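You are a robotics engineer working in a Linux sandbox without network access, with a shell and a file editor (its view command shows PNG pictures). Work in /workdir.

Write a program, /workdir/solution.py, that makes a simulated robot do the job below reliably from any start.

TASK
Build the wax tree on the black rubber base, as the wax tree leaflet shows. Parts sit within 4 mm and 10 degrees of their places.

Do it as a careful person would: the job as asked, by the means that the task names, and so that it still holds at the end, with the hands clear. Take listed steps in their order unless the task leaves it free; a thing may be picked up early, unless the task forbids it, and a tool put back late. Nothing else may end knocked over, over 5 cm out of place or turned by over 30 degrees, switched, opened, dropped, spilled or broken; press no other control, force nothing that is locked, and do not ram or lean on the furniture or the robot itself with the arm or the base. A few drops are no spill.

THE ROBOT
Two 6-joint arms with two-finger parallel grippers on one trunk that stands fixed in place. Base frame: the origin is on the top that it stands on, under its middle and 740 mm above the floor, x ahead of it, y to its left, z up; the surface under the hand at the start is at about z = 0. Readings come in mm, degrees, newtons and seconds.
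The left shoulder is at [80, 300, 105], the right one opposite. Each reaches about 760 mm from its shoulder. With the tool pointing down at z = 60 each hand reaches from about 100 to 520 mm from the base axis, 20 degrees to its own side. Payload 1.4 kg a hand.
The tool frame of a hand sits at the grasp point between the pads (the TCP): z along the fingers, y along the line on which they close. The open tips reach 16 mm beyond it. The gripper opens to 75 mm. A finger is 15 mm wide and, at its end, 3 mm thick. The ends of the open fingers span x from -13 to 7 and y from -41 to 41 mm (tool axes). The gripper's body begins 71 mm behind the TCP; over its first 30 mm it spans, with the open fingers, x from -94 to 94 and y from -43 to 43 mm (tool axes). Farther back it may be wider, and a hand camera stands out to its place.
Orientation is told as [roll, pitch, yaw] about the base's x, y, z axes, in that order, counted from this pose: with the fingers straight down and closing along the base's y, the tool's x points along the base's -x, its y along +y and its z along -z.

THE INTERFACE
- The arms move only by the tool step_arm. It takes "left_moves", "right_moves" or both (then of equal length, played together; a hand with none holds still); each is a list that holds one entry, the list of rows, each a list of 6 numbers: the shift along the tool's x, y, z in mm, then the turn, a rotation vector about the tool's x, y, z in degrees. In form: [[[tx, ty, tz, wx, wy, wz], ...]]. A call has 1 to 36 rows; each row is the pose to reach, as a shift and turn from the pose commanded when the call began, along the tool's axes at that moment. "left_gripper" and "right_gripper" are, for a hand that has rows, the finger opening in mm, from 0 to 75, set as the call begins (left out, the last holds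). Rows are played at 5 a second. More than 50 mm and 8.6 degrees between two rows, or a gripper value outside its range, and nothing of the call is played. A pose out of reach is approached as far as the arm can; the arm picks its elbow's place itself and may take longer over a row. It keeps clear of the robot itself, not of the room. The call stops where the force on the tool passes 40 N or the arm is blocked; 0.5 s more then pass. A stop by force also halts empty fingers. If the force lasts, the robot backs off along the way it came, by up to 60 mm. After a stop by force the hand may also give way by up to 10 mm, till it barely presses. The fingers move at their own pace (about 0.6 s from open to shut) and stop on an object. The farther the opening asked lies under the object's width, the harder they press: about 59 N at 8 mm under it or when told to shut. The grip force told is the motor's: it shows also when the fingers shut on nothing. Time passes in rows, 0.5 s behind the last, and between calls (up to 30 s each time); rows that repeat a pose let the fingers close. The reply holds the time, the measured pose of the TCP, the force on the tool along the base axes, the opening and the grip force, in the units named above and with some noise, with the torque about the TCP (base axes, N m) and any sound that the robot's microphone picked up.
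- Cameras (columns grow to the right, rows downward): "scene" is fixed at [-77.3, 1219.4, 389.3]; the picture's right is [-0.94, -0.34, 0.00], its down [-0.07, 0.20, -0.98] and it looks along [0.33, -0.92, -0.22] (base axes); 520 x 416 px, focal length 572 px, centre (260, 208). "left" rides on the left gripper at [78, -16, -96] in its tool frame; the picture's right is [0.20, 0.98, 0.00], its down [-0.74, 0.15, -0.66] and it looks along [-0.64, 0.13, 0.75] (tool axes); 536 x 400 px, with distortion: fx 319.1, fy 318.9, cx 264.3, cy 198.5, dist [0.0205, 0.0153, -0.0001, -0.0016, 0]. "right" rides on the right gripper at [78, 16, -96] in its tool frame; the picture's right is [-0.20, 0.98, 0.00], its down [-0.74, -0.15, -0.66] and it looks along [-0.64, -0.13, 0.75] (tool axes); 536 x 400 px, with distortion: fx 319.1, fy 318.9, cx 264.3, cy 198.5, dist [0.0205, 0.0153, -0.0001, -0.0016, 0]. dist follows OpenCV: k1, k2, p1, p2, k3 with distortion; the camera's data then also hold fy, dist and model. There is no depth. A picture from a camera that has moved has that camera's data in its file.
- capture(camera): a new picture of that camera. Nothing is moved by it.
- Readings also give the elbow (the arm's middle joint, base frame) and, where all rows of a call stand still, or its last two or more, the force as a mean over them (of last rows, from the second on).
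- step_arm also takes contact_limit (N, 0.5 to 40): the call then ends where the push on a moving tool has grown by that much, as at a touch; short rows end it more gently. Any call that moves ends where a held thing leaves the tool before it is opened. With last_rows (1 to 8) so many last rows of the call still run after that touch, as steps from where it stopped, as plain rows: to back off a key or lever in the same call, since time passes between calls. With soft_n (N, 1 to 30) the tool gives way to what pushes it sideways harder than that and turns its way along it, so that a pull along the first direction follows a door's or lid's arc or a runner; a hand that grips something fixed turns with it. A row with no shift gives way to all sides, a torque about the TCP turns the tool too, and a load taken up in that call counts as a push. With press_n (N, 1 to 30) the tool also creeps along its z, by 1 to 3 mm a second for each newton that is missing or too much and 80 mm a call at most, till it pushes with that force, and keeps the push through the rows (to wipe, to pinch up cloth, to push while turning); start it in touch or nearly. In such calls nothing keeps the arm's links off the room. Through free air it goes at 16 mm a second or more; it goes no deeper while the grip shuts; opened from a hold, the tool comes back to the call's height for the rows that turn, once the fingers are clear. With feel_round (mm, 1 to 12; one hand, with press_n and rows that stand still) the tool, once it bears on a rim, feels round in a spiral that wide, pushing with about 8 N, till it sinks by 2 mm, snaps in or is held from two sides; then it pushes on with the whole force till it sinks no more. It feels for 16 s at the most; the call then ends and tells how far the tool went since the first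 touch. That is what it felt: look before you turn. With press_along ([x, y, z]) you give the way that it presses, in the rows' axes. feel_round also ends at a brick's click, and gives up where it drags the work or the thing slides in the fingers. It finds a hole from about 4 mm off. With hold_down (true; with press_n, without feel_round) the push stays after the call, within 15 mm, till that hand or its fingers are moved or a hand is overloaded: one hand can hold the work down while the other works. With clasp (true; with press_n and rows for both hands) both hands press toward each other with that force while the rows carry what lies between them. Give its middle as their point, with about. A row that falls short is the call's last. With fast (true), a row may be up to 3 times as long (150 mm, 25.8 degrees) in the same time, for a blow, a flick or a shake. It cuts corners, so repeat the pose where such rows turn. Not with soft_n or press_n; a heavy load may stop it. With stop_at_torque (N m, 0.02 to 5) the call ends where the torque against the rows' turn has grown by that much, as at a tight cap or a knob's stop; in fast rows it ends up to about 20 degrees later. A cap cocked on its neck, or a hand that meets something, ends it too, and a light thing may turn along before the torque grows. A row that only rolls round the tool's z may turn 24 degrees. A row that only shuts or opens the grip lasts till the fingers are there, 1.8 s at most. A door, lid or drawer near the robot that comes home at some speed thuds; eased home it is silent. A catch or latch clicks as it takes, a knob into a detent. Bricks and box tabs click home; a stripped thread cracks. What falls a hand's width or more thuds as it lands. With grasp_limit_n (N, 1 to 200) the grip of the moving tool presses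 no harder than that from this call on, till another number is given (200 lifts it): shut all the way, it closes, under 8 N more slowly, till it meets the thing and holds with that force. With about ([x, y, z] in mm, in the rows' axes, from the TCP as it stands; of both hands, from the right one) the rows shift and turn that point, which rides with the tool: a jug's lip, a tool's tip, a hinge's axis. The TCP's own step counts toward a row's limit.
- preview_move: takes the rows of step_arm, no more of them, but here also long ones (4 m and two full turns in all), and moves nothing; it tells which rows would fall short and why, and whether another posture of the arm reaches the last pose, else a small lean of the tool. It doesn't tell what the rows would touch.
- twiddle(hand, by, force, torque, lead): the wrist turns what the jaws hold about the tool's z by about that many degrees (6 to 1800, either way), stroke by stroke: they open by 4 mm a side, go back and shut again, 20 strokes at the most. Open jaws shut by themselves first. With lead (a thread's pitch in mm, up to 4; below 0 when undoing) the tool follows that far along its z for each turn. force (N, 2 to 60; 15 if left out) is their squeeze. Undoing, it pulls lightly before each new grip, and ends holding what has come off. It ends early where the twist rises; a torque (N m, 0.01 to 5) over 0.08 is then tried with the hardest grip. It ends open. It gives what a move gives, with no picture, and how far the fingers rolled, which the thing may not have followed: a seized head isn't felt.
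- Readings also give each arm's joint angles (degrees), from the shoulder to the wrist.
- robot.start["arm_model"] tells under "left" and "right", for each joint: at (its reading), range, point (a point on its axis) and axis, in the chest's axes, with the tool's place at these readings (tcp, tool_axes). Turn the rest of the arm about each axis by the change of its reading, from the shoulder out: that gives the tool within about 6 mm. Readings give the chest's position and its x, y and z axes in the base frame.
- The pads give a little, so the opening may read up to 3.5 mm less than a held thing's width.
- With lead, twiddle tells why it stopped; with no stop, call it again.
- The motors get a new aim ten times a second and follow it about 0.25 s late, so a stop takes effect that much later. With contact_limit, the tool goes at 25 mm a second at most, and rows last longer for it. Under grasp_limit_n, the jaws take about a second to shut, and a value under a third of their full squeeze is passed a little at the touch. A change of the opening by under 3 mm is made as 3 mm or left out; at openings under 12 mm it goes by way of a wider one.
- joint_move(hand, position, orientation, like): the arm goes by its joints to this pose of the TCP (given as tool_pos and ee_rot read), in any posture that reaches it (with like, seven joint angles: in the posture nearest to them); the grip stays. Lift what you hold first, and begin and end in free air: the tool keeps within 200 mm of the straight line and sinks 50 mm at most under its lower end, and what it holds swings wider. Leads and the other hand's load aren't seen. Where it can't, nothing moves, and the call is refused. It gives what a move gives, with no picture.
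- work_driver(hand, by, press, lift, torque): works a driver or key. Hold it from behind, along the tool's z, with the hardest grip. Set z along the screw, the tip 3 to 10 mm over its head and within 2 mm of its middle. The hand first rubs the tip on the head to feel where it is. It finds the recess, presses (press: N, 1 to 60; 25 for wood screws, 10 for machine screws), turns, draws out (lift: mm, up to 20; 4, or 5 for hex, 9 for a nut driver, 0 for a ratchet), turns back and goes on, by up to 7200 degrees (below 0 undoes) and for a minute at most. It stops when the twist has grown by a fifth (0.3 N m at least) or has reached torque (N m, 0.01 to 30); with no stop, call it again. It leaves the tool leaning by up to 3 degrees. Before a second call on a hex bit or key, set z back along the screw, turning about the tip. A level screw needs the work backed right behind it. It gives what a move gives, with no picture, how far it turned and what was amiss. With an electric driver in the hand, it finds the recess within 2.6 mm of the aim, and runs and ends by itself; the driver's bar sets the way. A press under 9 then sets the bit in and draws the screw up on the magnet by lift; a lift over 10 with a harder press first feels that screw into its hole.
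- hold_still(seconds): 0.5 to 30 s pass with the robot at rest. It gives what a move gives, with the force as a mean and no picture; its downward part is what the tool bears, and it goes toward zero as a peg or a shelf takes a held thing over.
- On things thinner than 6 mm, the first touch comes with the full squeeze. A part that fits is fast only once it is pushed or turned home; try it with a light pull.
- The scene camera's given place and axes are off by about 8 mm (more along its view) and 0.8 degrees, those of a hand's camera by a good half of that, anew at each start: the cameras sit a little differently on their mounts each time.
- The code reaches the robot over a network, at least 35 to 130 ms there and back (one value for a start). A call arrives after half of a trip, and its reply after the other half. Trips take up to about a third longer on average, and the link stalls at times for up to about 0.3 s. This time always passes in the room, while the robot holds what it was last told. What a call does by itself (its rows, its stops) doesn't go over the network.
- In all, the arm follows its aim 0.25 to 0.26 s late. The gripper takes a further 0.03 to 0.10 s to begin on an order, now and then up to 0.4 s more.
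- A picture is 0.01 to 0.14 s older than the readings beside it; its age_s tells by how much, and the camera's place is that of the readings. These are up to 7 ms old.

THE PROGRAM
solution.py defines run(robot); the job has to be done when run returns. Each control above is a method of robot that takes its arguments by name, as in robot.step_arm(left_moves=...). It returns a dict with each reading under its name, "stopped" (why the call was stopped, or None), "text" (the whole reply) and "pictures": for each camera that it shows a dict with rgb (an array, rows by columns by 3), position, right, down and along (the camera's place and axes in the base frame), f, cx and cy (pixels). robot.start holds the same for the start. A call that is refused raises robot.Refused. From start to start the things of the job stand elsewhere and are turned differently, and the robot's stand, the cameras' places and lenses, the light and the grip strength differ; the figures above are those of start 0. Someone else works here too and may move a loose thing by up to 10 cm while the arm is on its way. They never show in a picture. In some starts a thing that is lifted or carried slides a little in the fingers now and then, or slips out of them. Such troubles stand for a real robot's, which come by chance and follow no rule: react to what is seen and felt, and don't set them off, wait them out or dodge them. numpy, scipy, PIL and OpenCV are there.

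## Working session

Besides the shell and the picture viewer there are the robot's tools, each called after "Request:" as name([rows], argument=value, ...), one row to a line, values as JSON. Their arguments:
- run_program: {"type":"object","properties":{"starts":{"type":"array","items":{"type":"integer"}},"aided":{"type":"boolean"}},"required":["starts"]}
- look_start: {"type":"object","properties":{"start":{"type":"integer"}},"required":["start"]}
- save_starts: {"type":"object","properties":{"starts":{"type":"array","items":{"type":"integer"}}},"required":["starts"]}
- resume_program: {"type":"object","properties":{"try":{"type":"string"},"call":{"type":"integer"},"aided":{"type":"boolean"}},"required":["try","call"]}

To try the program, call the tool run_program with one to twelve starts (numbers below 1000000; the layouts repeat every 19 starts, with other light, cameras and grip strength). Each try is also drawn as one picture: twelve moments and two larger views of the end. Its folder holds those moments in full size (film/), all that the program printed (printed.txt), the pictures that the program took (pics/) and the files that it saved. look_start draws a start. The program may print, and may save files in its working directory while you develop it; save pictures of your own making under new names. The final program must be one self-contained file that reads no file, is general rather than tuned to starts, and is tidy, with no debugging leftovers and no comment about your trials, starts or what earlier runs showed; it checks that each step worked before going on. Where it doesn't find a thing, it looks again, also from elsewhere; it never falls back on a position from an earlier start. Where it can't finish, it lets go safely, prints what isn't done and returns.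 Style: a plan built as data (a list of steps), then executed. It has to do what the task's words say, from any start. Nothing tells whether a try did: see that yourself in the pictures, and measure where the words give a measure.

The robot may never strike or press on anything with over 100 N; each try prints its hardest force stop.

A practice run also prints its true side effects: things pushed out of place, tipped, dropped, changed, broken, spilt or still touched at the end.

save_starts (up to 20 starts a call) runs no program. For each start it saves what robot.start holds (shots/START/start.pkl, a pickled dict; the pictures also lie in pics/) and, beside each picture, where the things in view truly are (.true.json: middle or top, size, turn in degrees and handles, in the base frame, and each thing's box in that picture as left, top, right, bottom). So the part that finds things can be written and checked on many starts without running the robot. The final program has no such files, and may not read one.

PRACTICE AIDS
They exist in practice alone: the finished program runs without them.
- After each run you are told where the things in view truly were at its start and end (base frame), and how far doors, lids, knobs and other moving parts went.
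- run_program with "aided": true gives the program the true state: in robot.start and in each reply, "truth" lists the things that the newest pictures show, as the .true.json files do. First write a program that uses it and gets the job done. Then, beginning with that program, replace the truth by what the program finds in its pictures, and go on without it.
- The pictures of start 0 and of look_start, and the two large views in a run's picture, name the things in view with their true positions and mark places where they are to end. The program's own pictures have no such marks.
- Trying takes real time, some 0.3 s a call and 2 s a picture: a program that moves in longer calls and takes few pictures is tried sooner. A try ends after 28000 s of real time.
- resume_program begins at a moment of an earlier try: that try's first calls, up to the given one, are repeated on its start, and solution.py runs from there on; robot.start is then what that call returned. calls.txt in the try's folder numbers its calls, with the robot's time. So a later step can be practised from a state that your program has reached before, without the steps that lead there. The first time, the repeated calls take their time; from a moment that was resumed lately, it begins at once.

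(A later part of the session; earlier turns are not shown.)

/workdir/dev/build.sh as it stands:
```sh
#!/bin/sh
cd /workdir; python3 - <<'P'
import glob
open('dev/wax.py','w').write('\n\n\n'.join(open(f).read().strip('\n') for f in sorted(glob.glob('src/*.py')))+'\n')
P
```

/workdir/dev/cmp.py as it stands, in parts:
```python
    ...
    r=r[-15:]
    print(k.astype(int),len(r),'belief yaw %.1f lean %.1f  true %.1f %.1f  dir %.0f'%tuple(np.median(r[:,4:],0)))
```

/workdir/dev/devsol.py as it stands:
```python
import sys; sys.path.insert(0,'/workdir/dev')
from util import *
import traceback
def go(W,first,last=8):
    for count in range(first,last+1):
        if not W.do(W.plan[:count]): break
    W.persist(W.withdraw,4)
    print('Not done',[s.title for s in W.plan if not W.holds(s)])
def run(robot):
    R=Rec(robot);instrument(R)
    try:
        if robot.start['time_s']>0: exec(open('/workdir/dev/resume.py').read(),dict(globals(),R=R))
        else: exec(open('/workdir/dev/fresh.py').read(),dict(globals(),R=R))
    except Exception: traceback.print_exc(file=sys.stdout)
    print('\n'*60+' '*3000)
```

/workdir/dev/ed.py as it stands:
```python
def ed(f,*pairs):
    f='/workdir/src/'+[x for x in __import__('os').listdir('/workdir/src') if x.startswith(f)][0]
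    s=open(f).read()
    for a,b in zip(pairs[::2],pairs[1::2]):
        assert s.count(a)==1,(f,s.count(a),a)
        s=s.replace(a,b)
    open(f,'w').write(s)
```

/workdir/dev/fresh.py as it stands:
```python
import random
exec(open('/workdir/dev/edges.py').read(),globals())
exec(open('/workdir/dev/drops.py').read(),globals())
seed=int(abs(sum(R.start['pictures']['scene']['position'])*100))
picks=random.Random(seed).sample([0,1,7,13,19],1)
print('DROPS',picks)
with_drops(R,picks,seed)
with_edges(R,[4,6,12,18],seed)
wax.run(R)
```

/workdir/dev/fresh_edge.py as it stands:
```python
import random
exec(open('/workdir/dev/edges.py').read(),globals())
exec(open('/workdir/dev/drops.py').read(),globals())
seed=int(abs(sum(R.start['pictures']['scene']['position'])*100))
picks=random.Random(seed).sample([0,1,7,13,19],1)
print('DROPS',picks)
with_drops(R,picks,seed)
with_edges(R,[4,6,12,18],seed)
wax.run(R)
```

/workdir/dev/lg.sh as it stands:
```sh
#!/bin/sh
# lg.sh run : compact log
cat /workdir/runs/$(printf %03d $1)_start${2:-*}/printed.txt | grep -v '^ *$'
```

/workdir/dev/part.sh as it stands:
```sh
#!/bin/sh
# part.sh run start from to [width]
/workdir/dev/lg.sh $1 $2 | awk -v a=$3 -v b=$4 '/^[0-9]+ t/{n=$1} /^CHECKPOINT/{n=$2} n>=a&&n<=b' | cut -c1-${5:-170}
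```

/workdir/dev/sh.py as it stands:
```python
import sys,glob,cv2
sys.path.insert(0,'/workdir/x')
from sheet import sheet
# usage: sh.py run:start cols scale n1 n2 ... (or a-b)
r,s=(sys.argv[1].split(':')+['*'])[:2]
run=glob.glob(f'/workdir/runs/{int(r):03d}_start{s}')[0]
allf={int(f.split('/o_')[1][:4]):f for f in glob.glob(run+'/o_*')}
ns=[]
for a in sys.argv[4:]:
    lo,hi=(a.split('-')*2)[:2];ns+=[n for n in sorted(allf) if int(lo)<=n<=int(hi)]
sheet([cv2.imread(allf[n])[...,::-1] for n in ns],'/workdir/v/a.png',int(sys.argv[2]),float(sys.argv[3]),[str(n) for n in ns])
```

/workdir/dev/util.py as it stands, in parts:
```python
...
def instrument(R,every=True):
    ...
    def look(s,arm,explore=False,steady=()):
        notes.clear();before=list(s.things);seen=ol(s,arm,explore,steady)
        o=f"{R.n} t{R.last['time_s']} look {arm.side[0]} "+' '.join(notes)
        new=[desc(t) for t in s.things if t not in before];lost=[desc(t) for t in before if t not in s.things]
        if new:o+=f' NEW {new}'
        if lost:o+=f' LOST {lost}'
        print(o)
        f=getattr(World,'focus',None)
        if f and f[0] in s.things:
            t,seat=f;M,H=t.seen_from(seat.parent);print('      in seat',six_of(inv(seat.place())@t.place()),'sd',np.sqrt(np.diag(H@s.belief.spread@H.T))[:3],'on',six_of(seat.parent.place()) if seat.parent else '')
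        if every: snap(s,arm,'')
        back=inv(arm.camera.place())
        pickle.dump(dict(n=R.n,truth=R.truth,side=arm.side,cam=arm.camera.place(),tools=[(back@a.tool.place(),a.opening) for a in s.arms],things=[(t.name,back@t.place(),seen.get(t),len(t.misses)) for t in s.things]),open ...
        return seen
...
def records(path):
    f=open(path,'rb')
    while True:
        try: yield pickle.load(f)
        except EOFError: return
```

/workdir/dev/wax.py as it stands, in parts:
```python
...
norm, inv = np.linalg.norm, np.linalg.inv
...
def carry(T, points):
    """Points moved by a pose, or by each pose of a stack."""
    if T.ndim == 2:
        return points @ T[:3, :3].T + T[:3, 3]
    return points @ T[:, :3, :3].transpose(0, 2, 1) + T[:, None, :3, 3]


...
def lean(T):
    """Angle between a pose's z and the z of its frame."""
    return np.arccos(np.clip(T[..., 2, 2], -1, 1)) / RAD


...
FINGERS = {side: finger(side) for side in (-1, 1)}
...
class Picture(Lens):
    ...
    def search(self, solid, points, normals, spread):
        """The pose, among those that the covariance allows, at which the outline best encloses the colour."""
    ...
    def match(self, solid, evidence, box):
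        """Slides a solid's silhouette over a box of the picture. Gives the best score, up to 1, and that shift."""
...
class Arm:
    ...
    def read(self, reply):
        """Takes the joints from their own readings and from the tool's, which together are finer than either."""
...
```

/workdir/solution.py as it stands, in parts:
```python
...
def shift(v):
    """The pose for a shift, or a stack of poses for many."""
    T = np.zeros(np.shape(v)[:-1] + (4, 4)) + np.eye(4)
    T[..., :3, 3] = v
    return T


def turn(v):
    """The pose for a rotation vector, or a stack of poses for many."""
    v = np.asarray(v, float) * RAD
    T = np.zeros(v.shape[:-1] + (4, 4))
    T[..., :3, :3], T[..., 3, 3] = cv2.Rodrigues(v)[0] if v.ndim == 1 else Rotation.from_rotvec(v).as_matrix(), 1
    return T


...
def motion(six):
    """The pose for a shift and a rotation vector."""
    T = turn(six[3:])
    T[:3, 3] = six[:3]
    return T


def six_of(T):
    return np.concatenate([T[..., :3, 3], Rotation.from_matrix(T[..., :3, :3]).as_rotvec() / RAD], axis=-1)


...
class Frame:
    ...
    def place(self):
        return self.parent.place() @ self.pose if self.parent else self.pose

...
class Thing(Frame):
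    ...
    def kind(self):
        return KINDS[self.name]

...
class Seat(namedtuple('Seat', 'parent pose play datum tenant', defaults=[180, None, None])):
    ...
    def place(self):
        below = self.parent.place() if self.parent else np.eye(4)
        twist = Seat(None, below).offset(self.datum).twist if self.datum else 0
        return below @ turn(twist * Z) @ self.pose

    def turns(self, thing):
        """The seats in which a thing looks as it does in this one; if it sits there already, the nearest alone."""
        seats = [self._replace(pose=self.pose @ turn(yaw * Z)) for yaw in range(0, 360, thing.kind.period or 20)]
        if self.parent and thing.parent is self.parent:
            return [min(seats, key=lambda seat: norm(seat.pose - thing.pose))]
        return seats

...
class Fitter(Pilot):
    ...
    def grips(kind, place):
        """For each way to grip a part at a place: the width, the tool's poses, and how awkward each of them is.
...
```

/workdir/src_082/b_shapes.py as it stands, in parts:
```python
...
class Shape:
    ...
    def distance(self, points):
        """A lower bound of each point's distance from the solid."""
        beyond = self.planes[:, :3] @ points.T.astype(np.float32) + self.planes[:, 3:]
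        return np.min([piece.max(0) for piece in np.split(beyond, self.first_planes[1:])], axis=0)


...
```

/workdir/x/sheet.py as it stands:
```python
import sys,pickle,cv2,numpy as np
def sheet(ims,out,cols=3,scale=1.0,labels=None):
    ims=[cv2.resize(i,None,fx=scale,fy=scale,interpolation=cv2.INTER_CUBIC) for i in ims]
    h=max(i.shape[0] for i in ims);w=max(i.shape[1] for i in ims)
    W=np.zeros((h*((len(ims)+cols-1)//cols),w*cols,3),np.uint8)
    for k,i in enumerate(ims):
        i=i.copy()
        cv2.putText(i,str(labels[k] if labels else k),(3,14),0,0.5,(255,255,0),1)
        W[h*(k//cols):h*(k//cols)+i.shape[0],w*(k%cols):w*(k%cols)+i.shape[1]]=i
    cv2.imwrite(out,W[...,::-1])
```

```bash
cd /workdir; sh dev/part.sh 82 175 436 470 150 | head -90; sh dev/part.sh 82 175 592 636 150 | grep -v "^[0-9]* t" | head -110
```

```text
436 t634.8 look l wh0.97/170/1 ba0.99/82/1 ri0.97/154/4 ri0.95/76/4 ri0.93/70/3 ri0.98/93/2 le1.00/21/1 dr1.00/35/1 wh0.97/79/0
      in seat [-0.34 -0.15 -0.35  0.61  7.84 -5.92] sd [0.1  0.09 0.08] on [374.01 235.52  38.04  -0.08   0.18 -48.97]
437 t634.8 look l wh0.96/168/0 ba1.00/80/0 ri0.95/153/4 ri0.94/77/5 ri0.96/71/3 ri0.98/92/1 le1.00/21/0 dr1.00/35/1 wh0.97/79/1
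      in seat [-0.36 -0.09 -0.36  0.66  7.84 -5.96] sd [0.1  0.08 0.08] on [373.92 235.42  38.1   -0.13   0.18 -49.04]
      glide left [ -8.   4.  99.  66.   6. -25.] err [-0.07  0.43 -0.01 -0.09 -0.02  0.06] [356. 261. 128.] F [-0.2  0.7  0. ]
439 t637.5 look l wh0.99/144/0 ba1.00/49/1 ri0.99/69/4 ri0.89/55/4 ri0.96/57/3 ri1.00/92/1 ri0.99/75/7 le1.00/41/1 dr0.96/26/2 dr1.00/26/1 wh0.95/80/0
      in seat [-0.37 -0.12 -0.33  0.93  7.78 -5.02] sd [0.11 0.09 0.15] on [373.92 235.39  38.12  -0.13   0.16 -48.87]
STRAIGHTENED 439 ring [ 0.39 -0.33  7.83 -4.98]
CHECKPOINT 439
TREE bu +0/0 | wh -1/0 | ri +1/4 +2/6 +20/7 -2/6 -5/8
STRAIGHTEN 439 ring [ 0.43 -0.27  6.63 19.98]
PICK 439 left ring(400.2,219.3,41.2 y-101 l6.8 e8 m0) width 6 tilt 18
      glide left [-11.   5.  87.  72.   8. -42.] err [-0.08 -0.01 -0.08 -0.05 -0.05  0.21] [379. 235. 177.] F [ 0.6 -0.2 -0.2]
      glide left [-14.  19.  77.  83.  13. -80.] err [ 0.   -0.35  0.23 -0.43  0.01  0.14] [403. 216. 144.] F [-1.2  0.3 -0.9]
442 t643.0 look l wh0.98/127/4 ba0.84/55/2 ri1.00/63/6 ri0.98/53/2 ri0.92/50/2 ri0.90/80/1 ri0.93/75/3 dr1.00/23/1 dr1.00/23/1 dr1.00/21/1 dr1.00/21/2
      in seat [ 0.36 -0.21 -0.28 -4.72 -4.65 19.79] sd [0.08 0.08 0.06] on [374.   235.36  38.01  -0.09   0.12 -48.79]
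      glide left [-14.  20.  83.  78.  13. -80.] err [ 0.09 -0.05  0.1   0.26 -0.07  0.21] [400. 217. 110.] F [-0.9  0.3 -0.7]
444 t645.1 look l wh0.98/163/1 ba0.79/77/2 ri0.99/98/3 ri1.00/62/2 ri0.88/58/1 ri0.97/76/2 ri0.88/75/3 dr1.00/24/0 dr1.00/25/1 dr1.00/24/1 dr1.00/23/1
      in seat [ 0.36 -0.19 -0.29 -4.7  -4.64 19.89] sd [0.08 0.07 0.06] on [374.01 235.39  37.98  -0.08   0.11 -48.76]
      glide left [-14.  21.  89.  71.  13. -80.] err [ 0.09 -0.07 -0.71 -0.75 -0.19 -0.45] [409. 215.  84.] F [ 1.6 -0.4  1.4]
446 t647.6 look l whMISS ba0.67/101/1 0.79/152/4173 0.79/152/33 ri0.79/152/8 0.98/58/38 ri0.98/58/16 0.70/69/70 ri0.70/69/15 1.00/52/29 ri1.00/52/12 0
      in seat [ 0.41 -0.24 -0.4  -3.97 -4.83 20.6 ] sd [0.18 0.17 0.32] on [374.2  235.09  39.9   -0.29  26.37 -43.72]
447 t647.6 look l ba0.76/84/1 ri0.97/139/17 ri0.97/65/22 ri0.89/79/25 ri0.84/91/14 ri1.00/49/6 dr1.00/27/1 dr0.96/27/1 dr1.00/26/1 wh0.94/152/17
      in seat [ 0.52 -0.23 -0.77 -2.66 -6.69 22.  ] sd [0.17 0.14 0.26] on [374.07 234.81  41.56   0.4   20.67 -45.96]
      error [11.42 -5.35 -9.75  5.55  9.78 -5.31]
STRAIGHTENED 447 ring [ 0.57 -0.77  7.16 22.23]
Trying again: the left arm does not reach that far.
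      glide left [-14.  21.  78.  81.  13. -80.] err [ 0.07 -0.02  0.04 -0.26 -0.02  0.  ] [409. 215. 129.] F [-1.3  0.1  0.1]
450 t651.5 look l whMISS ba0.62/53/1 riMISS riMISS 0.92/51/2299 0.92/51/101 ri0.92/51/26 0.75/76/32 ri0.75/76/17~5 0.86/69/32 ri0.86/69/6 dr1.00/23/1 
452 t653.4 look r 
      glide left [-27.   9.  81.  80.   4. -24.] err [ 0.08 -0.07  0.14  0.15 -0.17 -0.04] [330. 158. 178.] F [0.1 0.4 0.1]
454 t658.6 look l ba1.00/94/0 ri0.81/64/21 0.87/47/48 ri0.87/47/8 ri0.98/51/5 ri0.97/66/5 le1.00/74/1 cr1.00/27/1 0.81/58/41 ri0.81/58/11 cr0.97/39/1 
CHECKPOINT 454
TREE bu +0/2 | wh +1/2 | ri +4/5 +2/4 +29/6(b1.0 h-2.2) +5/4 -11/2
STRAIGHTEN 454 ring [  0.3   -0.03   2.5  -11.33]
PICK 454 left ring(359.9,263.5,42.0 y-165 l2.2 e14 m0) width 6 tilt 36
      glide left [-16. -12. 115.  49.  20. -28.] err [ 0.03 -0.03 -0.14  0.06 -0.31 -0.13] [354. 259. 143.] F [ 0.6 -0.6  0.3]
456 t661.6 look l wh0.95/66/1 0.92/52/45 ri0.92/52/17 0.91/82/25 ri0.91/82/13 ri0.96/80/4 le1.00/39/2 dr1.00/29/0 wh0.99/73/0
      in seat [ -0.13  -0.3   -1.05   1.57   3.61 -13.37] sd [0.29 0.22 0.43] on [373.9  235.58  38.28  -0.    -0.3  -45.29]
      glide left [-15. -18. 129.  33.  18. -26.] err [ 0.06  0.1  -0.01  0.02 -0.23  0.04] [351. 262. 106.] F [ 0.5 -0.8  0.4]
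458 t663.7 look l wh0.90/154/1 0.99/150/285 0.99/150/35 ri0.99/150/9 ri0.99/68/1 ri0.84/67/16 ri0.92/85/3 ri1.00/64/9 le1.00/40/2 dr1.00/34/0 wh0.99/7
      in seat [ -0.05  -0.15  -0.79   1.9    3.91 -13.38] sd [0.27 0.13 0.26] on [373.98 235.52  38.14   0.15  -0.26 -45.41]
      glide left [-15. -17. 136.  26.  18. -26.] err [-0.17  0.03  0.07  0.09 -0.22 -0.15] [350. 261.  77.] F [ 0.1 -0.5  0.5]
460 t665.6 look l wh0.91/196/1 ri0.95/114/1 ri0.89/70/1 ri0.95/61/7 bu1.00/22/1 ri0.91/35/5 ri0.98/64/7 dr1.00/39/0 le1.00/36/1 wh1.00/80/0
      in seat [  0.02  -0.13  -0.64   1.95   4.08 -13.42] sd [0.25 0.1  0.19] on [374.08 235.44  38.05   0.16  -0.25 -45.39]
461 t665.6 look l wh0.92/201/1 ri0.94/107/1 ri0.91/70/0 ri0.96/71/3 bu1.00/23/0 ri0.94/34/3 ri1.00/64/2 dr1.00/39/0 le1.00/36/1 wh1.00/81/0
      in seat [  0.02  -0.12  -0.61   1.97   4.17 -13.47] sd [0.24 0.09 0.16] on [374.09 235.45  38.04   0.12  -0.19 -45.36]
      error [ 5.76  0.03 -1.3   0.2   3.58  5.29]
      nudge [ 0.    3.25 -3.57  4.    0.88 -3.54] got [ 0.04  3.12 -3.37  4.24  0.89 -3.57]
463 t667.9 look l wh0.89/188/2 ba1.00/59/1 ri0.99/143/1 ri0.98/64/2 ri0.96/69/1 ri0.97/72/1 ri0.90/21/2 le1.00/26/1 dr1.00/36/1 wh1.00/80/0
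      in seat [  0.01  -0.1   -0.59   2.03   4.33 -13.43] sd [0.23 0.08 0.15] on [374.13 235.56  38.02   0.08  -0.13 -45.34]
      error [ 5.94 -0.57  0.23  0.94  1.74  3.03]
      nudge [ 0.    3.5  -3.94  4.    0.89 -3.54] got [-0.    3.48 -3.93  4.38  1.19 -3.65]
465 t669.8 look l wh0.92/218/1 ba1.00/63/1 ri0.98/162/1 ri0.96/68/9 ri0.97/71/1 ri0.96/74/1 ri1.00/20/2 dr1.00/37/1 wh0.99/75/1
      in seat [ -0.03  -0.08  -0.59   2.1    4.48 -13.41] sd [0.22 0.08 0.14] on [374.12 235.6   38.01   0.05  -0.07 -45.35]
      error [ 3.53 -2.25  0.37  1.17 -0.18  0.57]
      nudge [ 0.   -0.    0.   -0.49  0.   -0.91] got [-0.04 -0.06  0.   -0.36 -0.02 -0.95]
467 t671.7 look l wh0.91/224/1 ba1.00/59/1 ri0.98/163/0 ri0.95/64/9 ri1.00/67/2 ri0.97/69/1 ri1.00/18/1 dr1.00/37/1 wh0.99/79/1
      in seat [ -0.06  -0.07  -0.58   2.15   4.62 -13.43] sd [0.21 0.07 0.13] on [374.1  235.63  38.01   0.03  -0.03 -45.35]
      error [ 0.7  -0.66 -0.07  1.54  0.15  0.05]
      nudge [ 0.   -0.    0.   -0.11 -0.06  0.  ] got [ 0.01 -0.05  0.   -0.02 -0.09 -0.02]
469 t673.1 look l wh0.91/223/1 ba1.00/62/0 ri0.98/166/0 ri0.99/68/3 ri1.00/69/1 ri0.96/70/1 dr1.00/37/1 wh0.99/80/1
      in seat [ -0.07  -0.07  -0.56   2.15   4.73 -13.42] sd [0.2  0.07 0.12] on [374.1  235.65  38.01   0.01  -0.01 -45.35]
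      error [ 0.41 -0.1  -0.11  1.6   0.19  0.08]
      nudge [ 0.    0.    0.   -0.1  -0.    0.36] got [-0.01  0.01 -0.   -0.1   0.01  0.32]
      in seat [ 0.03 -0.91 -0.55 -0.9  -0.42  0.46] sd [0.38 0.17 0.53] on [374.1  236.53  38.07   0.19   0.33 -44.47]
      glide left [-10.  16.  84.  73.  -6.  37.] err [ 0.08  0.36 -0.    0.07 -0.    0.11] [394. 260. 127.] F [-0.1 -1.2  0.2]
      in seat [ 0.18 -0.99 -0.67 -0.89 -0.44  0.44] sd [0.34 0.14 0.5 ] on [374.21 236.52  37.98   0.12   0.31 -44.52]
STRAIGHTENED 594 ring [ 1.01 -0.67  0.99  0.44]
CHECKPOINT 594
TREE bu -0/0 | wh +3/1 | ri -11/7 +12/7 -5/4 +0/1 -3/0
STRAIGHTEN 594 ring [ 0.57 -0.2   6.98 11.62]
PICK 594 left ring(369.6,206.4,41.1 y-177 l7.2 e18 m0) width 6 tilt 6
      glide left [-10.   9.  84.  71.  -4.  30.] err [-0.09 -0.06  0.26 -0.42 -0.03  0.16] [396. 257. 169.] F [ 0.3  0.8 -0.7]
      glide left [-19.  18.  79.  80.   5. -13.] err [ 0.06 -0.43  0.26 -0.14 -0.1   0.22] [367. 204. 144.] F [-0.3  0.2 -1.8]
      in seat [ 0.2  -0.55 -0.16 -6.86 -0.24 11.4 ] sd [0.15 0.15 0.18] on [374.18 236.35  37.88   0.03   0.29 -44.4 ]
      glide left [-19.  18.  87.  72.   5. -13.] err [ 0.02 -0.18  0.22  0.19 -0.03  0.03] [366. 204. 110.] F [ 0.7  1.5 -0.3]
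      in seat [ 0.19 -0.51 -0.2  -6.76 -0.32 11.22] sd [0.14 0.12 0.16] on [374.18 236.3   37.87   0.01   0.26 -44.41]
      glide left [-19.  18.  93.  66.   4. -12.] err [-0.01 -0.47 -0.52  0.98 -0.94 -0.22] [365. 201.  86.] F [-0.3  0.1  3. ]
RESPIN 601 ring [-14.05  -2.48   6.2 ]
      in seat [ 0.17 -0.27 -0.26  1.79  2.43  9.72] sd [0.33 0.22 0.59] on [374.23 234.97  40.11  14.16   7.32 -39.29]
      in seat [ 0.06 -0.01  0.13  1.88  2.43  9.34] sd [0.3  0.16 0.5 ] on [373.99 235.39  40.06  14.54   6.9  -39.08]
      error [ 11.78  -4.27 -11.82   8.12  -0.4    0.26]
      nudge [-1.96  2.69 -2.    1.55  4.   -1.82] got [-2.09  2.23 -2.17  1.65  2.77 -2.12]
      in seat [-0.05 -0.33 -0.05 -4.61  1.11 10.25] sd [0.3  0.18 0.46] on [374.11 235.41  40.64  17.12   7.88 -38.22]
      error [  9.54   3.18 -10.85   8.    -0.58   0.6 ]
      nudge [-1.7   2.55 -1.83  1.6   4.   -1.85] got [-1.82  2.34 -2.37  1.95  2.92 -2.08]
      in seat [-0.06 -0.42 -0.05 -5.71  1.   10.77] sd [0.27 0.17 0.41] on [374.06 235.18  41.27  20.51   8.63 -36.62]
      error [  8.42   6.39 -10.43   8.09  -1.14   1.27]
      nudge [-1.55  2.34 -1.54  1.47  4.   -2.2 ] got [-1.58  2.35 -1.46  1.25  4.09 -2.39]
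      in seat [-0.06 -0.48 -0.19 -6.66  1.14  1.87] sd [0.28 0.16 0.45] on [373.74 234.96  38.92   5.53   4.29 -38.8 ]
      error [ 1.56 13.6  -0.31 -4.4   0.82 -0.62]
      nudge [ 2.6  -0.16  0.   -0.09 -4.    3.16] got [ 2.63 -0.02  0.07 -0.11 -4.19  3.21]
      in seat [-0.07 -0.51 -0.15 -6.93  0.29  1.09] sd [0.25 0.13 0.4 ] on [373.52 235.74  38.25   0.01  -0.07 -38.77]
STRAIGHTENED 610 ring [ 0.51 -0.15  6.93  1.07]
Trying again: the left hand does not come to rest at its goal.
      glide left [-22.  24.  77.  81.   9. -16.] err [ 0.05  0.35 -0.16 -0.   -0.01  0.09] [372. 196. 118.] F [-0.9  0.3  0.4]
CHECKPOINT 615
TREE bu -0/3 | wh +3/3 | ri +5/8 +1/7 +3/7 -12/7 +37/6
STRAIGHTEN 615 ring [ 0.66 -0.73  5.91 36.76]
PICK 615 left ring(356.4,262.4,40.8 y-110 l5.9 e21 m0) width 6 tilt -6
      glide left [-22.  19.  74.  83.   9. -16.] err [ 0.17 -0.34 -0.29 -0.03 -0.01 -0.01] [371. 197. 161.] F [0.8 0.6 0.7]
      glide left [ -1.  15.  84.  84.  -1. -50.] err [ 0.08 -0.01  0.33  0.19  0.14  0.01] [355. 262. 142.] F [-0.5 -0.6 -0.5]
      in seat [-0.18 -0.59 -0.79 -5.96  0.23 36.73] sd [0.28 0.15 0.3 ] on [373.58 235.79  37.99   0.03  -0.   -38.62]
      glide left [ -1.  17.  90.  79.  -2. -50.] err [-0.07 -0.01  0.27 -0.11 -0.09 -0.01] [357. 260. 109.] F [-0.4 -0.9  0.4]
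      in seat [-0.09 -0.61 -0.79 -5.99  0.1  36.65] sd [0.25 0.13 0.28] on [373.62 235.77  37.97   0.04   0.03 -38.63]
      glide left [ -1.  18.  95.  73.  -2. -50.] err [-0.02 -0.34 -0.37  2.16  0.23 -0.13] [349. 261.  86.] F [-1.2  0.7  3.6]
      in seat [-0.34 -0.64 -0.23 -3.64  1.32 34.81] sd [0.28 0.19 0.4 ] on [372.96 236.44  40.05  -9.42 -19.73 -35.85]
      in seat [-0.67 -0.52 -0.41 -3.16  1.71 34.59] sd [0.26 0.18 0.37] on [372.86 236.1   39.7   -7.49 -11.62 -37.45]
      error [  4.85   2.55 -10.06  -9.93  -9.17 -10.75]
      nudge [ 0.94 -1.1   2.03 -2.63 -2.09  4.  ] got [ 1.01 -1.05  1.89 -1.82 -1.59  4.19]
      in seat [-0.72 -0.44 -0.69  4.35  4.55 35.7 ] sd [0.26 0.18 0.41] on [373.67 236.5   40.48  -9.24 -15.17 -37.05]
      error [  9.14   0.92 -10.6  -10.39 -10.42  -8.39]
      nudge [ 1.24 -1.42  2.57 -3.26 -2.7   4.  ] got [ 1.39 -1.57  2.54 -2.62 -2.55  4.47]
      in seat [-0.75 -0.38 -0.83  5.38  3.9  36.08] sd [0.24 0.16 0.37] on [373.32 236.16  41.08 -10.66 -17.52 -37.02]
      error [ 12.53  -0.37 -10.71  -9.49 -10.72  -6.56]
      nudge [ 1.45 -1.57  2.96 -3.77 -3.17  4.  ] got [ 1.39 -1.5   3.14 -3.95 -3.07  3.99]
      in seat [-0.76 -0.39 -0.81  5.39  3.81 36.06] sd [0.24 0.16 0.37] on [374.48 236.25  37.94  -5.65   2.39 -37.79]
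      error [22.82 -2.16  1.29  0.75  4.03 -6.22]
      nudge [-0.74  3.27 -4.    2.88  0.55  2.29] got [-0.76  3.41 -4.    2.87  0.74  2.36]
      in seat [-0.04 -0.45 -2.24  6.08 -5.22 10.14] sd [0.48 0.32 0.93] on [373.84 235.79  37.85  -0.38   0.34 -37.97]
STRAIGHTENED 631 ring [ 0.45 -2.24  8.    9.87]
Trying again: the left hand does not come to rest at its goal.
      glide left [  2.  16.  90.  79.  -8. -35.] err [ 0.07  0.23  0.3  -0.28 -0.03 -0.04] [350. 267. 119.] F [0.5 0.3 0. ]
CHECKPOINT 636
TREE bu +0/4 | wh +2/3(b2.1 h-1.1) | ri +4/6(b1.4 h1.7) -6/7 +10/7 -4/8 +10/8(b0.4 h-1.6)
STRAIGHTEN 636 ring [ 0.33  0.05  7.15 10.32]
PICK 636 left ring(403.0,224.9,41.3 y-99 l6.8 e15 m0) width 6 tilt 22
      glide left [ -2.   8.  90.  82. -14.  27.] err [-0.14  0.01 -0.02  0.25 -0.05 -0.01] [324. 272. 154.] F [ 0.1  0.8 -0.1]
      glide left [ -6.  18.  80.  85. -28. 103.] err [-0.13  0.1  -0.1   0.11  0.01 -0.11] [403. 231. 141.] F [ 0.2 -0.1  0.2]
```

```bash
cd /workdir && cat > dev/st69.py <<'EOF'
import re,glob,sys,numpy as np
rows=[]
for f in sorted(glob.glob('/workdir/runs/0[5-9][0-9]_*/printed.txt')):
    if int(f.split('/')[3][:3])<int(sys.argv[1]): continue
    L=open(f).read().splitlines();i=0
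    for i,l in enumerate(L):
        if l.startswith('STRAIGHTEN ') and l.split()[2] in('ring','crescent','drop'):
            j=i+1
            while j<len(L) and not L[j].startswith('STRAIGHTENED'): j+=1
            B=L[i:j+1];tips=[];gl=[];first=None
            for b in B:
                m=re.search(r' on \[(.*)\]',b)
                if m: v=np.array(m.group(1).split(),float);tips.append(np.hypot(*v[3:5]))
                if 'error' in b and first is None: first=len(tips)
                if 'glide' in b and first is None: gl.append(b)
            if not tips: continue
            k=first or len(tips)
            tilt=re.search(r'tilt (-?\d+)',B[1])
            rows.append((f.split('/')[3],l.split()[1],l.split()[2],l[l.index('['):],tilt and tilt.group(1),max(tips[:k]),max(tips),B[-1][B[-1].find('['):],first is not None))
print(len(rows),'touch-ups',sum(r[-1] for r in rows),'squared;',sum(r[5]>4 for r in rows),'tipped on approach;',sum(r[6]>4 for r in rows),'tipped at all')
for r in rows:
    if r[6]>3: print(*r[:5],'%.0f %.0f'%r[5:7],r[7])
EOF
python dev/st69.py 55; grep -n "Grip(" src/b_shapes.py
```

```text
69 touch-ups 59 squared; 4 tipped on approach; 5 tipped at all
059_start112 1103 drop [  2.12  -0.23   3.55 -20.21] 40 4 4 [ 0.59 -0.43  4.15  1.92]
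059_start112 1322 drop [ 0.37 -0.4   0.38 22.46] 25 0 4 [ 0.27 -0.33  0.76 -1.76]
059_start120 1215 drop [  0.81  -0.37   7.95 -13.02] 41 5 5 [ 0.33 -0.46  5.69 -1.25]
076_start158 1232 drop [ 1.08 -0.45  1.43  8.58] 19 0 4 [ 0.3  -0.44  0.62  2.03]
076_start161 1405 drop [ 0.59 -0.24  7.62 31.72] 37 0 4 [ 0.43 -0.59  5.92  0.63]
082_start175 439 ring [ 0.43 -0.27  6.63 19.98] 18 26 26 [ 0.57 -0.77  7.16 22.23]
082_start175 594 ring [ 0.57 -0.2   6.98 11.62] 6 16 22 [ 0.51 -0.15  6.93  1.07]
082_start175 615 ring [ 0.66 -0.73  5.91 36.76] -6 22 22 [ 0.45 -2.24  8.    9.87]
148:    grips = [Grip(face_height, 6, (0, 180), 0), Grip(widest_height, width, (90, 270), 25)]
159:                   [Grip(25, 19, ALL_ROUND, 0), Grip(32, 19, ALL_ROUND, 8)], 18),
163:                  [Grip(34, 19, ALL_ROUND, 0), Grip(44, 19, ALL_ROUND, 5)], 11),
166:                 [Grip(29, 7, (0, 180), 0), Grip(9, 19, (-22, 22, 158, 202), 8), Grip(33, 30, (90, 270), 20)], 11),
```

```bash
cd /workdir/dev && OMP_NUM_THREADS=1 python sh.py 82:175 2 0.8 444 446 599 601 620 622
```

```text
(no output)
```

View /workdir/v/a.png

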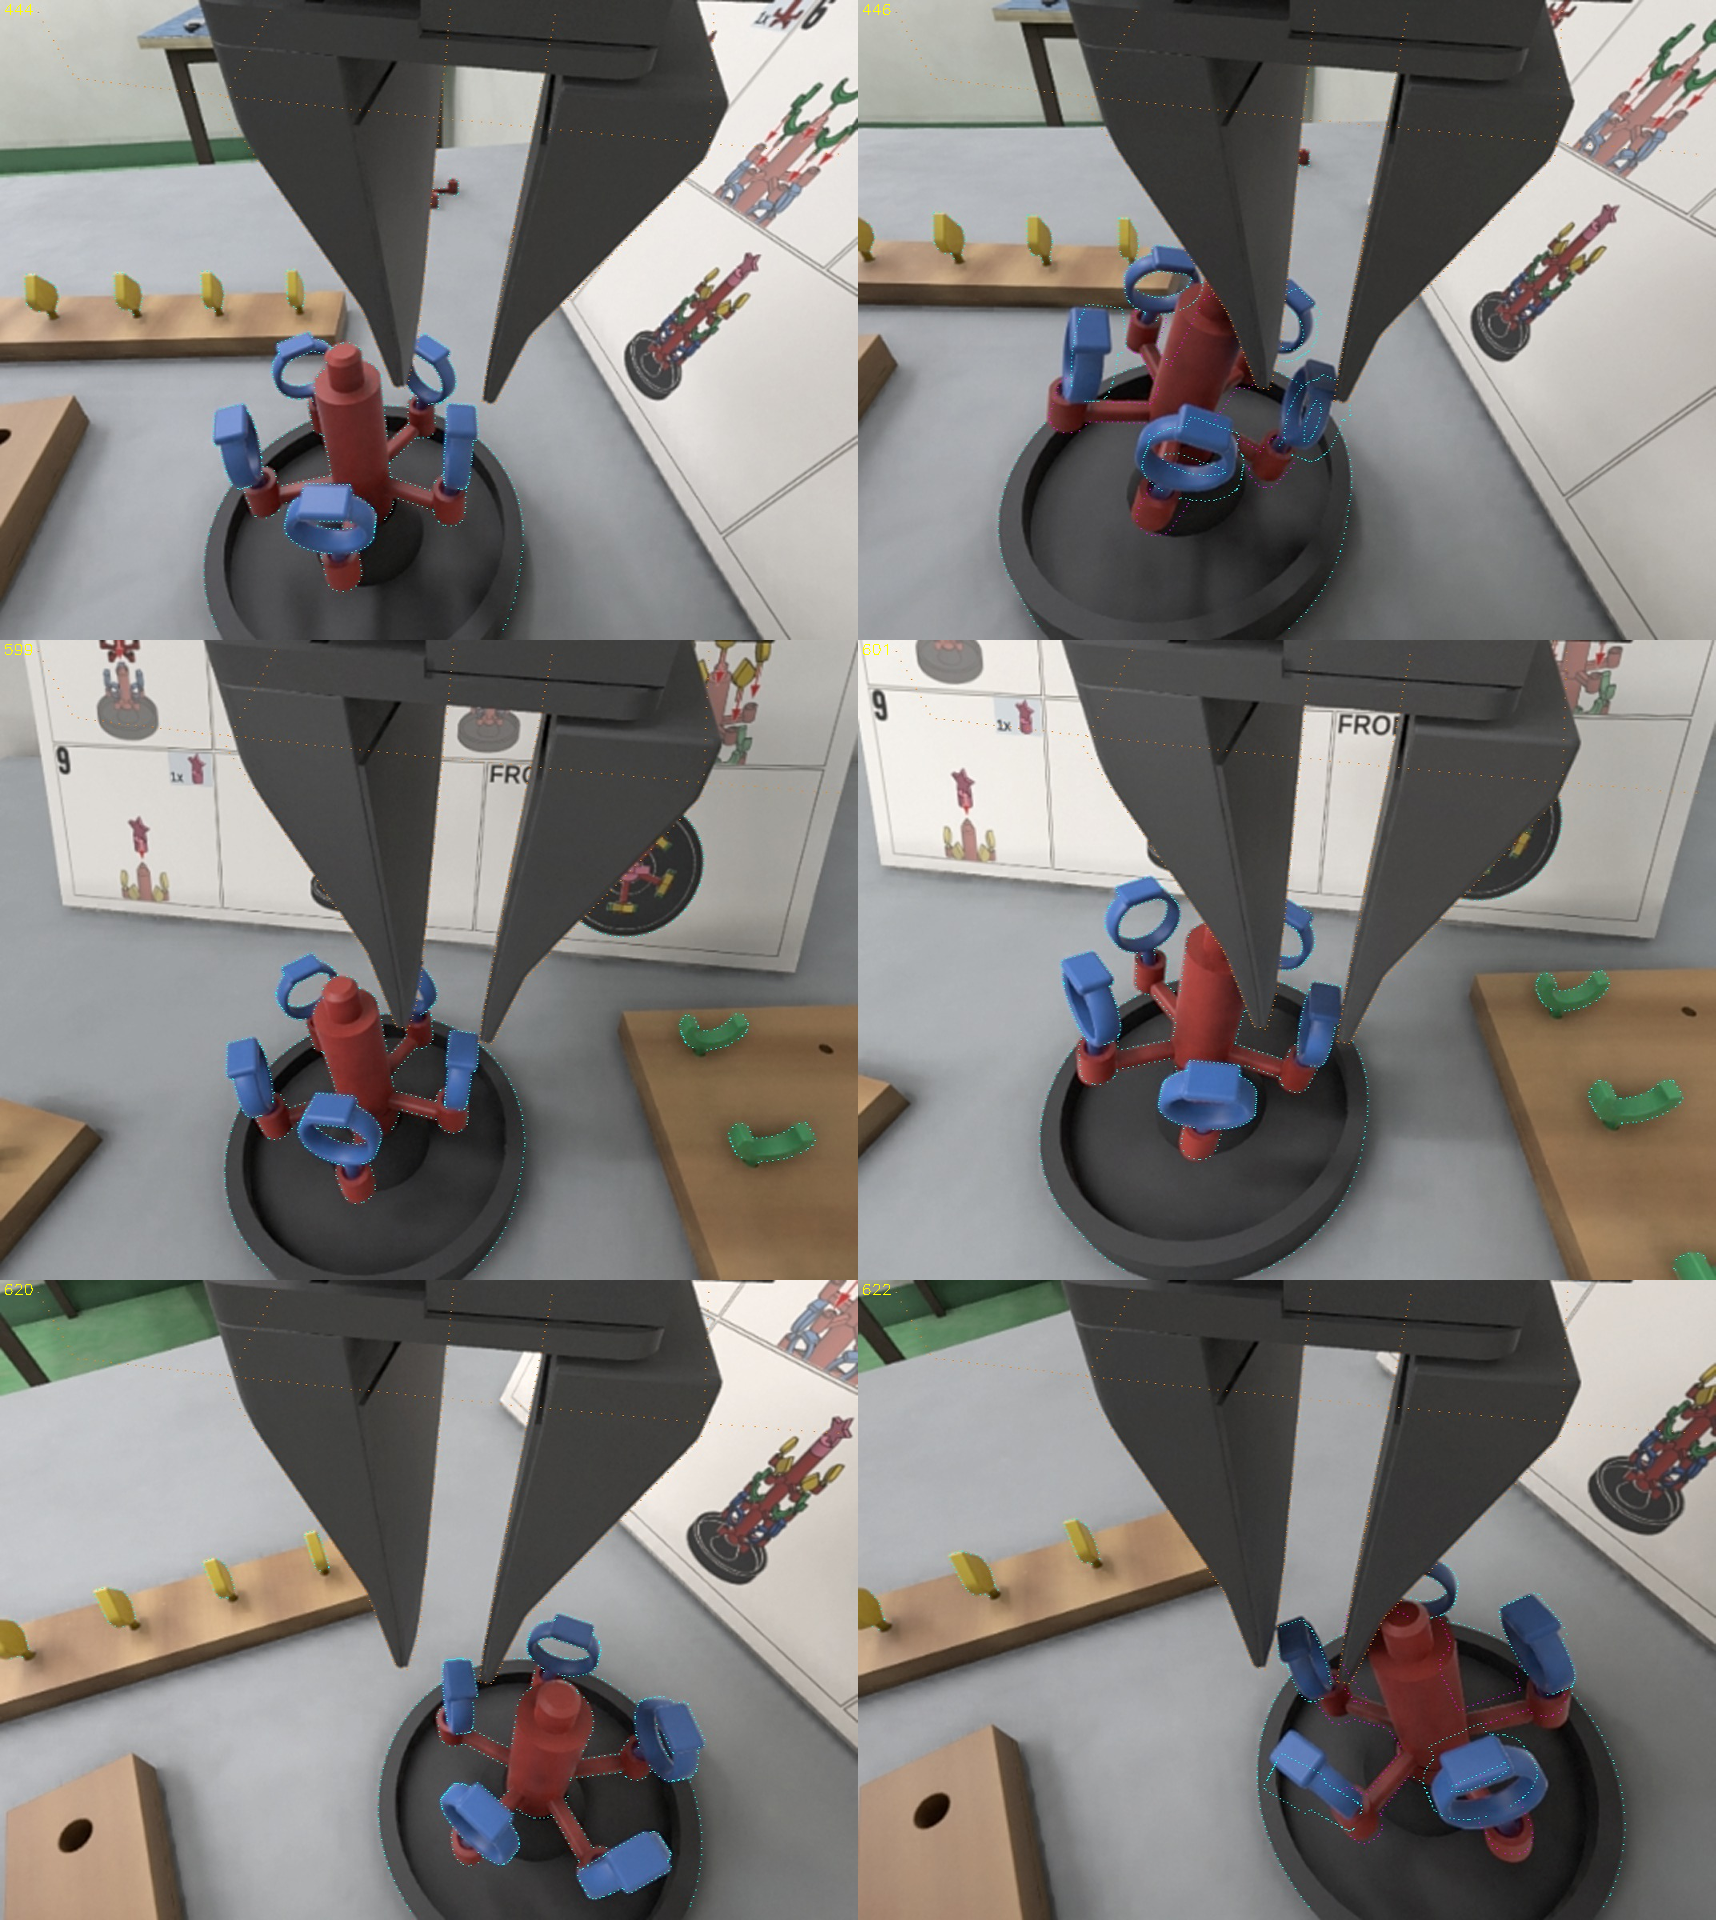

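```bash
cd /workdir && cat > dev/st70.py <<'EOF'
from util import *
import glob
post=np.vstack([[(r*np.cos(a),r*np.sin(a),z) for a in np.arange(0,6.28,.2)] for r,z in ((9.5,46),(5,57))])
print([l for l in open('/workdir/src/b_shapes.py').read().splitlines()[155:166]])
for f in sorted(glob.glob('/workdir/runs/0[5-9][0-9]_*/printed.txt')):
    if int(f.split('/')[3][:3])<55: continue
    L=open(f).read().splitlines();recs=None
    for i,l in enumerate(L):
        m=re.match(r'PICK (\d+) (\w+) (ring|crescent|drop)\([-\d.]+,[-\d.]+,([\d.]+) .*tilt (-?\d+)',l)
        if not m or float(m.group(4))<30 or int(m.group(5))>22: continue
        looks=[int(x.split()[0]) for x in L[i:i+40] if re.match(r'\d+ t',x)]
        if len(looks)<3: continue
        try: recs=recs or {r['n']:r for r in records(f.replace('printed.txt','looks.pkl'))}
        except Exception: continue
        r=recs.get(looks[2])
        if not r: continue
        T,op=r['tools'][m.group(2)=='right']
        ws=[M for n,M,*_ in r['things'] if n=='wheel'];M=min(ws,key=lambda M:norm(carry(M,35*Z)-T[:3,3]))
        P=carry(inv(T)@M,post);d=np.min([FINGERS[s].distance(P-s*op/2*Y) for s in (-1,1)],0)
        print(f.split('/')[3],m.group(1),m.group(3),'tilt',m.group(5),'gap %.1f'%d.min(),P[d.argmin()],'op',op,'lean %.1f'%lean(r['cam']@M))
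EOF
cd dev; OMP_NUM_THREADS=1 python st70.py
```

```text
['                    np.c_[np.vstack(np.linspace(SHEET_CORNERS[:3], SHEET_CORNERS[1:], 9)), [8] * 27], 360, 0, [], [], 0),', "    'button': Kind('red', Shape([lathe([(3.8, 0), (4.95, 1.4), (4.95, 19)]), lathe([(9.5, 18), (9.5, 30)], 28), peg(41)]),", '                   mirrored([(0, 6, 6.5), (0, 24, 11), (0, 36, 6)]), 0, 0, [(90, 0)],', '                   [Grip(25, 19, ALL_ROUND, 0), Grip(32, 19, ALL_ROUND, 8)], 18),', "    'wheel': Kind('red', Shape(wheel_pieces()),", '                  np.array([(0, 0, z, 10.5) for z in (9, 19, 29, 40)] + [(0, 0, 52, 6)]', '                           + [(*carry(T, CUP_CIRCLE * Y + 6 * Z), 7.5) for T in SPOKES]), 72, 0, [(120, 0)],', '                  [Grip(34, 19, ALL_ROUND, 0), Grip(44, 19, ALL_ROUND, 5)], 11),', "    'star': Kind('pink', Shape(star_pieces()), mirrored([(0, 8, 11), (6, 22, 7), (9, 33, 7), (0, 41, 6)]), 180, 0,", '                 [(90, 0), (97, 35), (97, -35)],', '                 [Grip(29, 7, (0, 180), 0), Grip(9, 19, (-22, 22, 158, 202), 8), Grip(33, 30, (90, 270), 20)], 11),']
059_start120 1157 drop tilt 10 gap 5.9 [ -4.17 -25.73 -18.82] op 17.6 lean 0.2
061_start115 676 ring tilt 20 gap 7.8 [-10.57  22.47  -1.37] op 17.7 lean 0.1
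064_start115 966 ring tilt 20 gap 7.7 [-9.42 22.25  0.43] op 17.9 lean 0.1
065_start110 570 ring tilt 15 gap 6.8 [-2.5  22.83 -4.12] op 19.4 lean 0.1
065_start110 615 ring tilt 10 gap 6.5 [-5.26 22.49 -2.85] op 19.7 lean 0.1
067_start123 523 ring tilt 8 gap 7.2 [-7.77 22.5   0.95] op 19.6 lean 0.2
067_start127 289 ring tilt -89 gap 268.2 [-157.85 -270.06  112.1 ] op 25.0 lean 0.8
067_start130 454 ring tilt 12 gap 7.1 [-6.74 22.39 -0.26] op 19.2 lean 0.2
067_start133 349 ring tilt -75 gap 129.5 [ -6.47 175.49 -54.41] op 19.8 lean 0.3
070_start135 895 crescent tilt 15 gap 5.1 [-5.95 21.27 -9.43] op 17.9 lean 0.1
070_start141 991 drop tilt 20 gap 8.9 [-29.55   7.75   2.04] op 30.2 lean 0.1
074_start156 493 ring tilt 10 gap 9.3 [ -9.29 -23.6   -0.58] op 17.1 lean 0.1
075_start156 417 ring tilt 10 gap 5.9 [ 0.05 22.04 -4.36] op 19.5 lean 0.0
076_start158 1232 drop tilt 19 gap 4.3 [-8.26 19.5  -5.32] op 17.5 lean 0.3
076_start161 1445 drop tilt 20 gap 4.8 [-11.1   19.91  -3.86] op 17.8 lean 0.3
076_start166 415 ring tilt 15 gap 6.4 [-2.93 21.94  0.12] op 19.7 lean 0.2
082_start142 583 ring tilt 16 gap 5.8 [-9.53 20.27 -1.42] op 17.3 lean 0.1
082_start170 511 ring tilt 15 gap 7.8 [  1.13 -23.75  -6.29] op 18.3 lean 0.2
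082_start170 631 ring tilt 18 gap 7.4 [ 0.59 23.02 -3.37] op 18.6 lean 0.2
082_start173 456 ring tilt 10 gap 6.8 [-7.81 21.73 -2.28] op 17.9 lean 0.1
082_start173 844 crescent tilt 20 gap 4.6 [-11.21 -20.13  -6.89] op 17.5 lean 0.2
082_start174 515 ring tilt 21 gap 9.3 [ -8.27 -23.23   1.17] op 17.0 lean 0.1
082_start175 426 ring tilt 6 gap 4.9 [ -9.3  -20.66  -1.56] op 19.8 lean 0.2
082_start175 439 ring tilt 18 gap -2.9 [-3.55 11.89 -4.8 ] op 16.9 lean 25.7
082_start175 478 ring tilt 15 gap 3.7 [  3.4  -19.32  -4.42] op 18.4 lean 0.2
082_start175 499 ring tilt 7 gap 9.2 [ -6.46 -24.24  -2.25] op 18.0 lean 0.1
082_start175 533 ring tilt 1 gap 6.9 [ -4.26 -22.01  -1.53] op 18.3 lean 0.2
082_start175 571 ring tilt 11 gap 6.0 [  2.1  -20.96  -0.57] op 18.3 lean 0.3
082_start175 594 ring tilt 6 gap 0.2 [-11.03  15.91  -5.69] op 18.4 lean 15.6
082_start175 615 ring tilt -6 gap -3.0 [ -1.35 -13.23  -8.53] op 18.5 lean 21.5
082_start175 636 ring tilt 22 gap 4.7 [ -5.62 -20.11  -3.79] op 18.3 lean 0.3
```

```bash
cd /workdir/dev && cat > e69.py <<'EOF'
from ed import ed
ed('i_', '''        """The place between a thing in this seat and where it should be."""
        return thing.place() @ motion(six_of(inv(thing.place()) @ self.turns(thing)[0].place()) / 2)
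''', '''        """The place of a thing in this seat if it were turned halfway into line, about the point where it is gripped."""
        pivot, error = shift(thing.kind.grips[0].height * Z), six_of(inv(thing.place()) @ self.turns(thing)[0].place())
        return thing.place() @ pivot @ turn(error[3:] / 2) @ inv(pivot)
''')
EOF
python e69.py; cd ..; sh dev/build.sh; cat dev/edges.py | head -40; cp dev/fresh_edge.py dev/fresh.py; cp dev/devsol.py solution.py
```

```text
import random
def with_edges(R,picks,seed,heads=.5):
    """lays the pattern that is due on its edge (or a ring on its head) at the given fresh picks"""
    rnd=random.Random(seed);omv=Fitter.move;seen=[]
    def move(s,arm,t,g,w,seat):
        n=sum(len(s.sitting(st)) for st in PLAN)
        if not(t.kind.foot and not t.parent and not fallen(t.pose) and n in picks and n not in seen): return omv(s,arm,t,g,w,seat)
        seen.append(n);s.TOPPLE=0
        try:
            opts=[x for x in s.transfers(t,t.place(),s.rests(t,tipped(*ON_EDGE)),[next(s.grips(t.kind,t.place()))]) if x.cost<150]
            if not opts: print('no edge way');return omv(s,arm,t,g,w,seat)
            omv(s,*rnd.choice([x for x in opts if x.cost<cheapest(opts).cost+8])[1:]);how='edge'
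            if t.name=='ring' and t in s.things and rnd.random()<heads:
                x=cheapest(s.transfers(t,t.place(),s.rests(t,tipped(150,90)),[next(s.grips(t.kind,t.place()))]))
                if x.cost<250: omv(s,*x[1:]);how='head'
        finally: del s.TOPPLE
        print('   !! DROP',R.n,t.name,how,t.place()[:3,3])
        if t in s.things: s.forget(t)
        raise Trouble('dropped on purpose')
    Fitter.move=move
```

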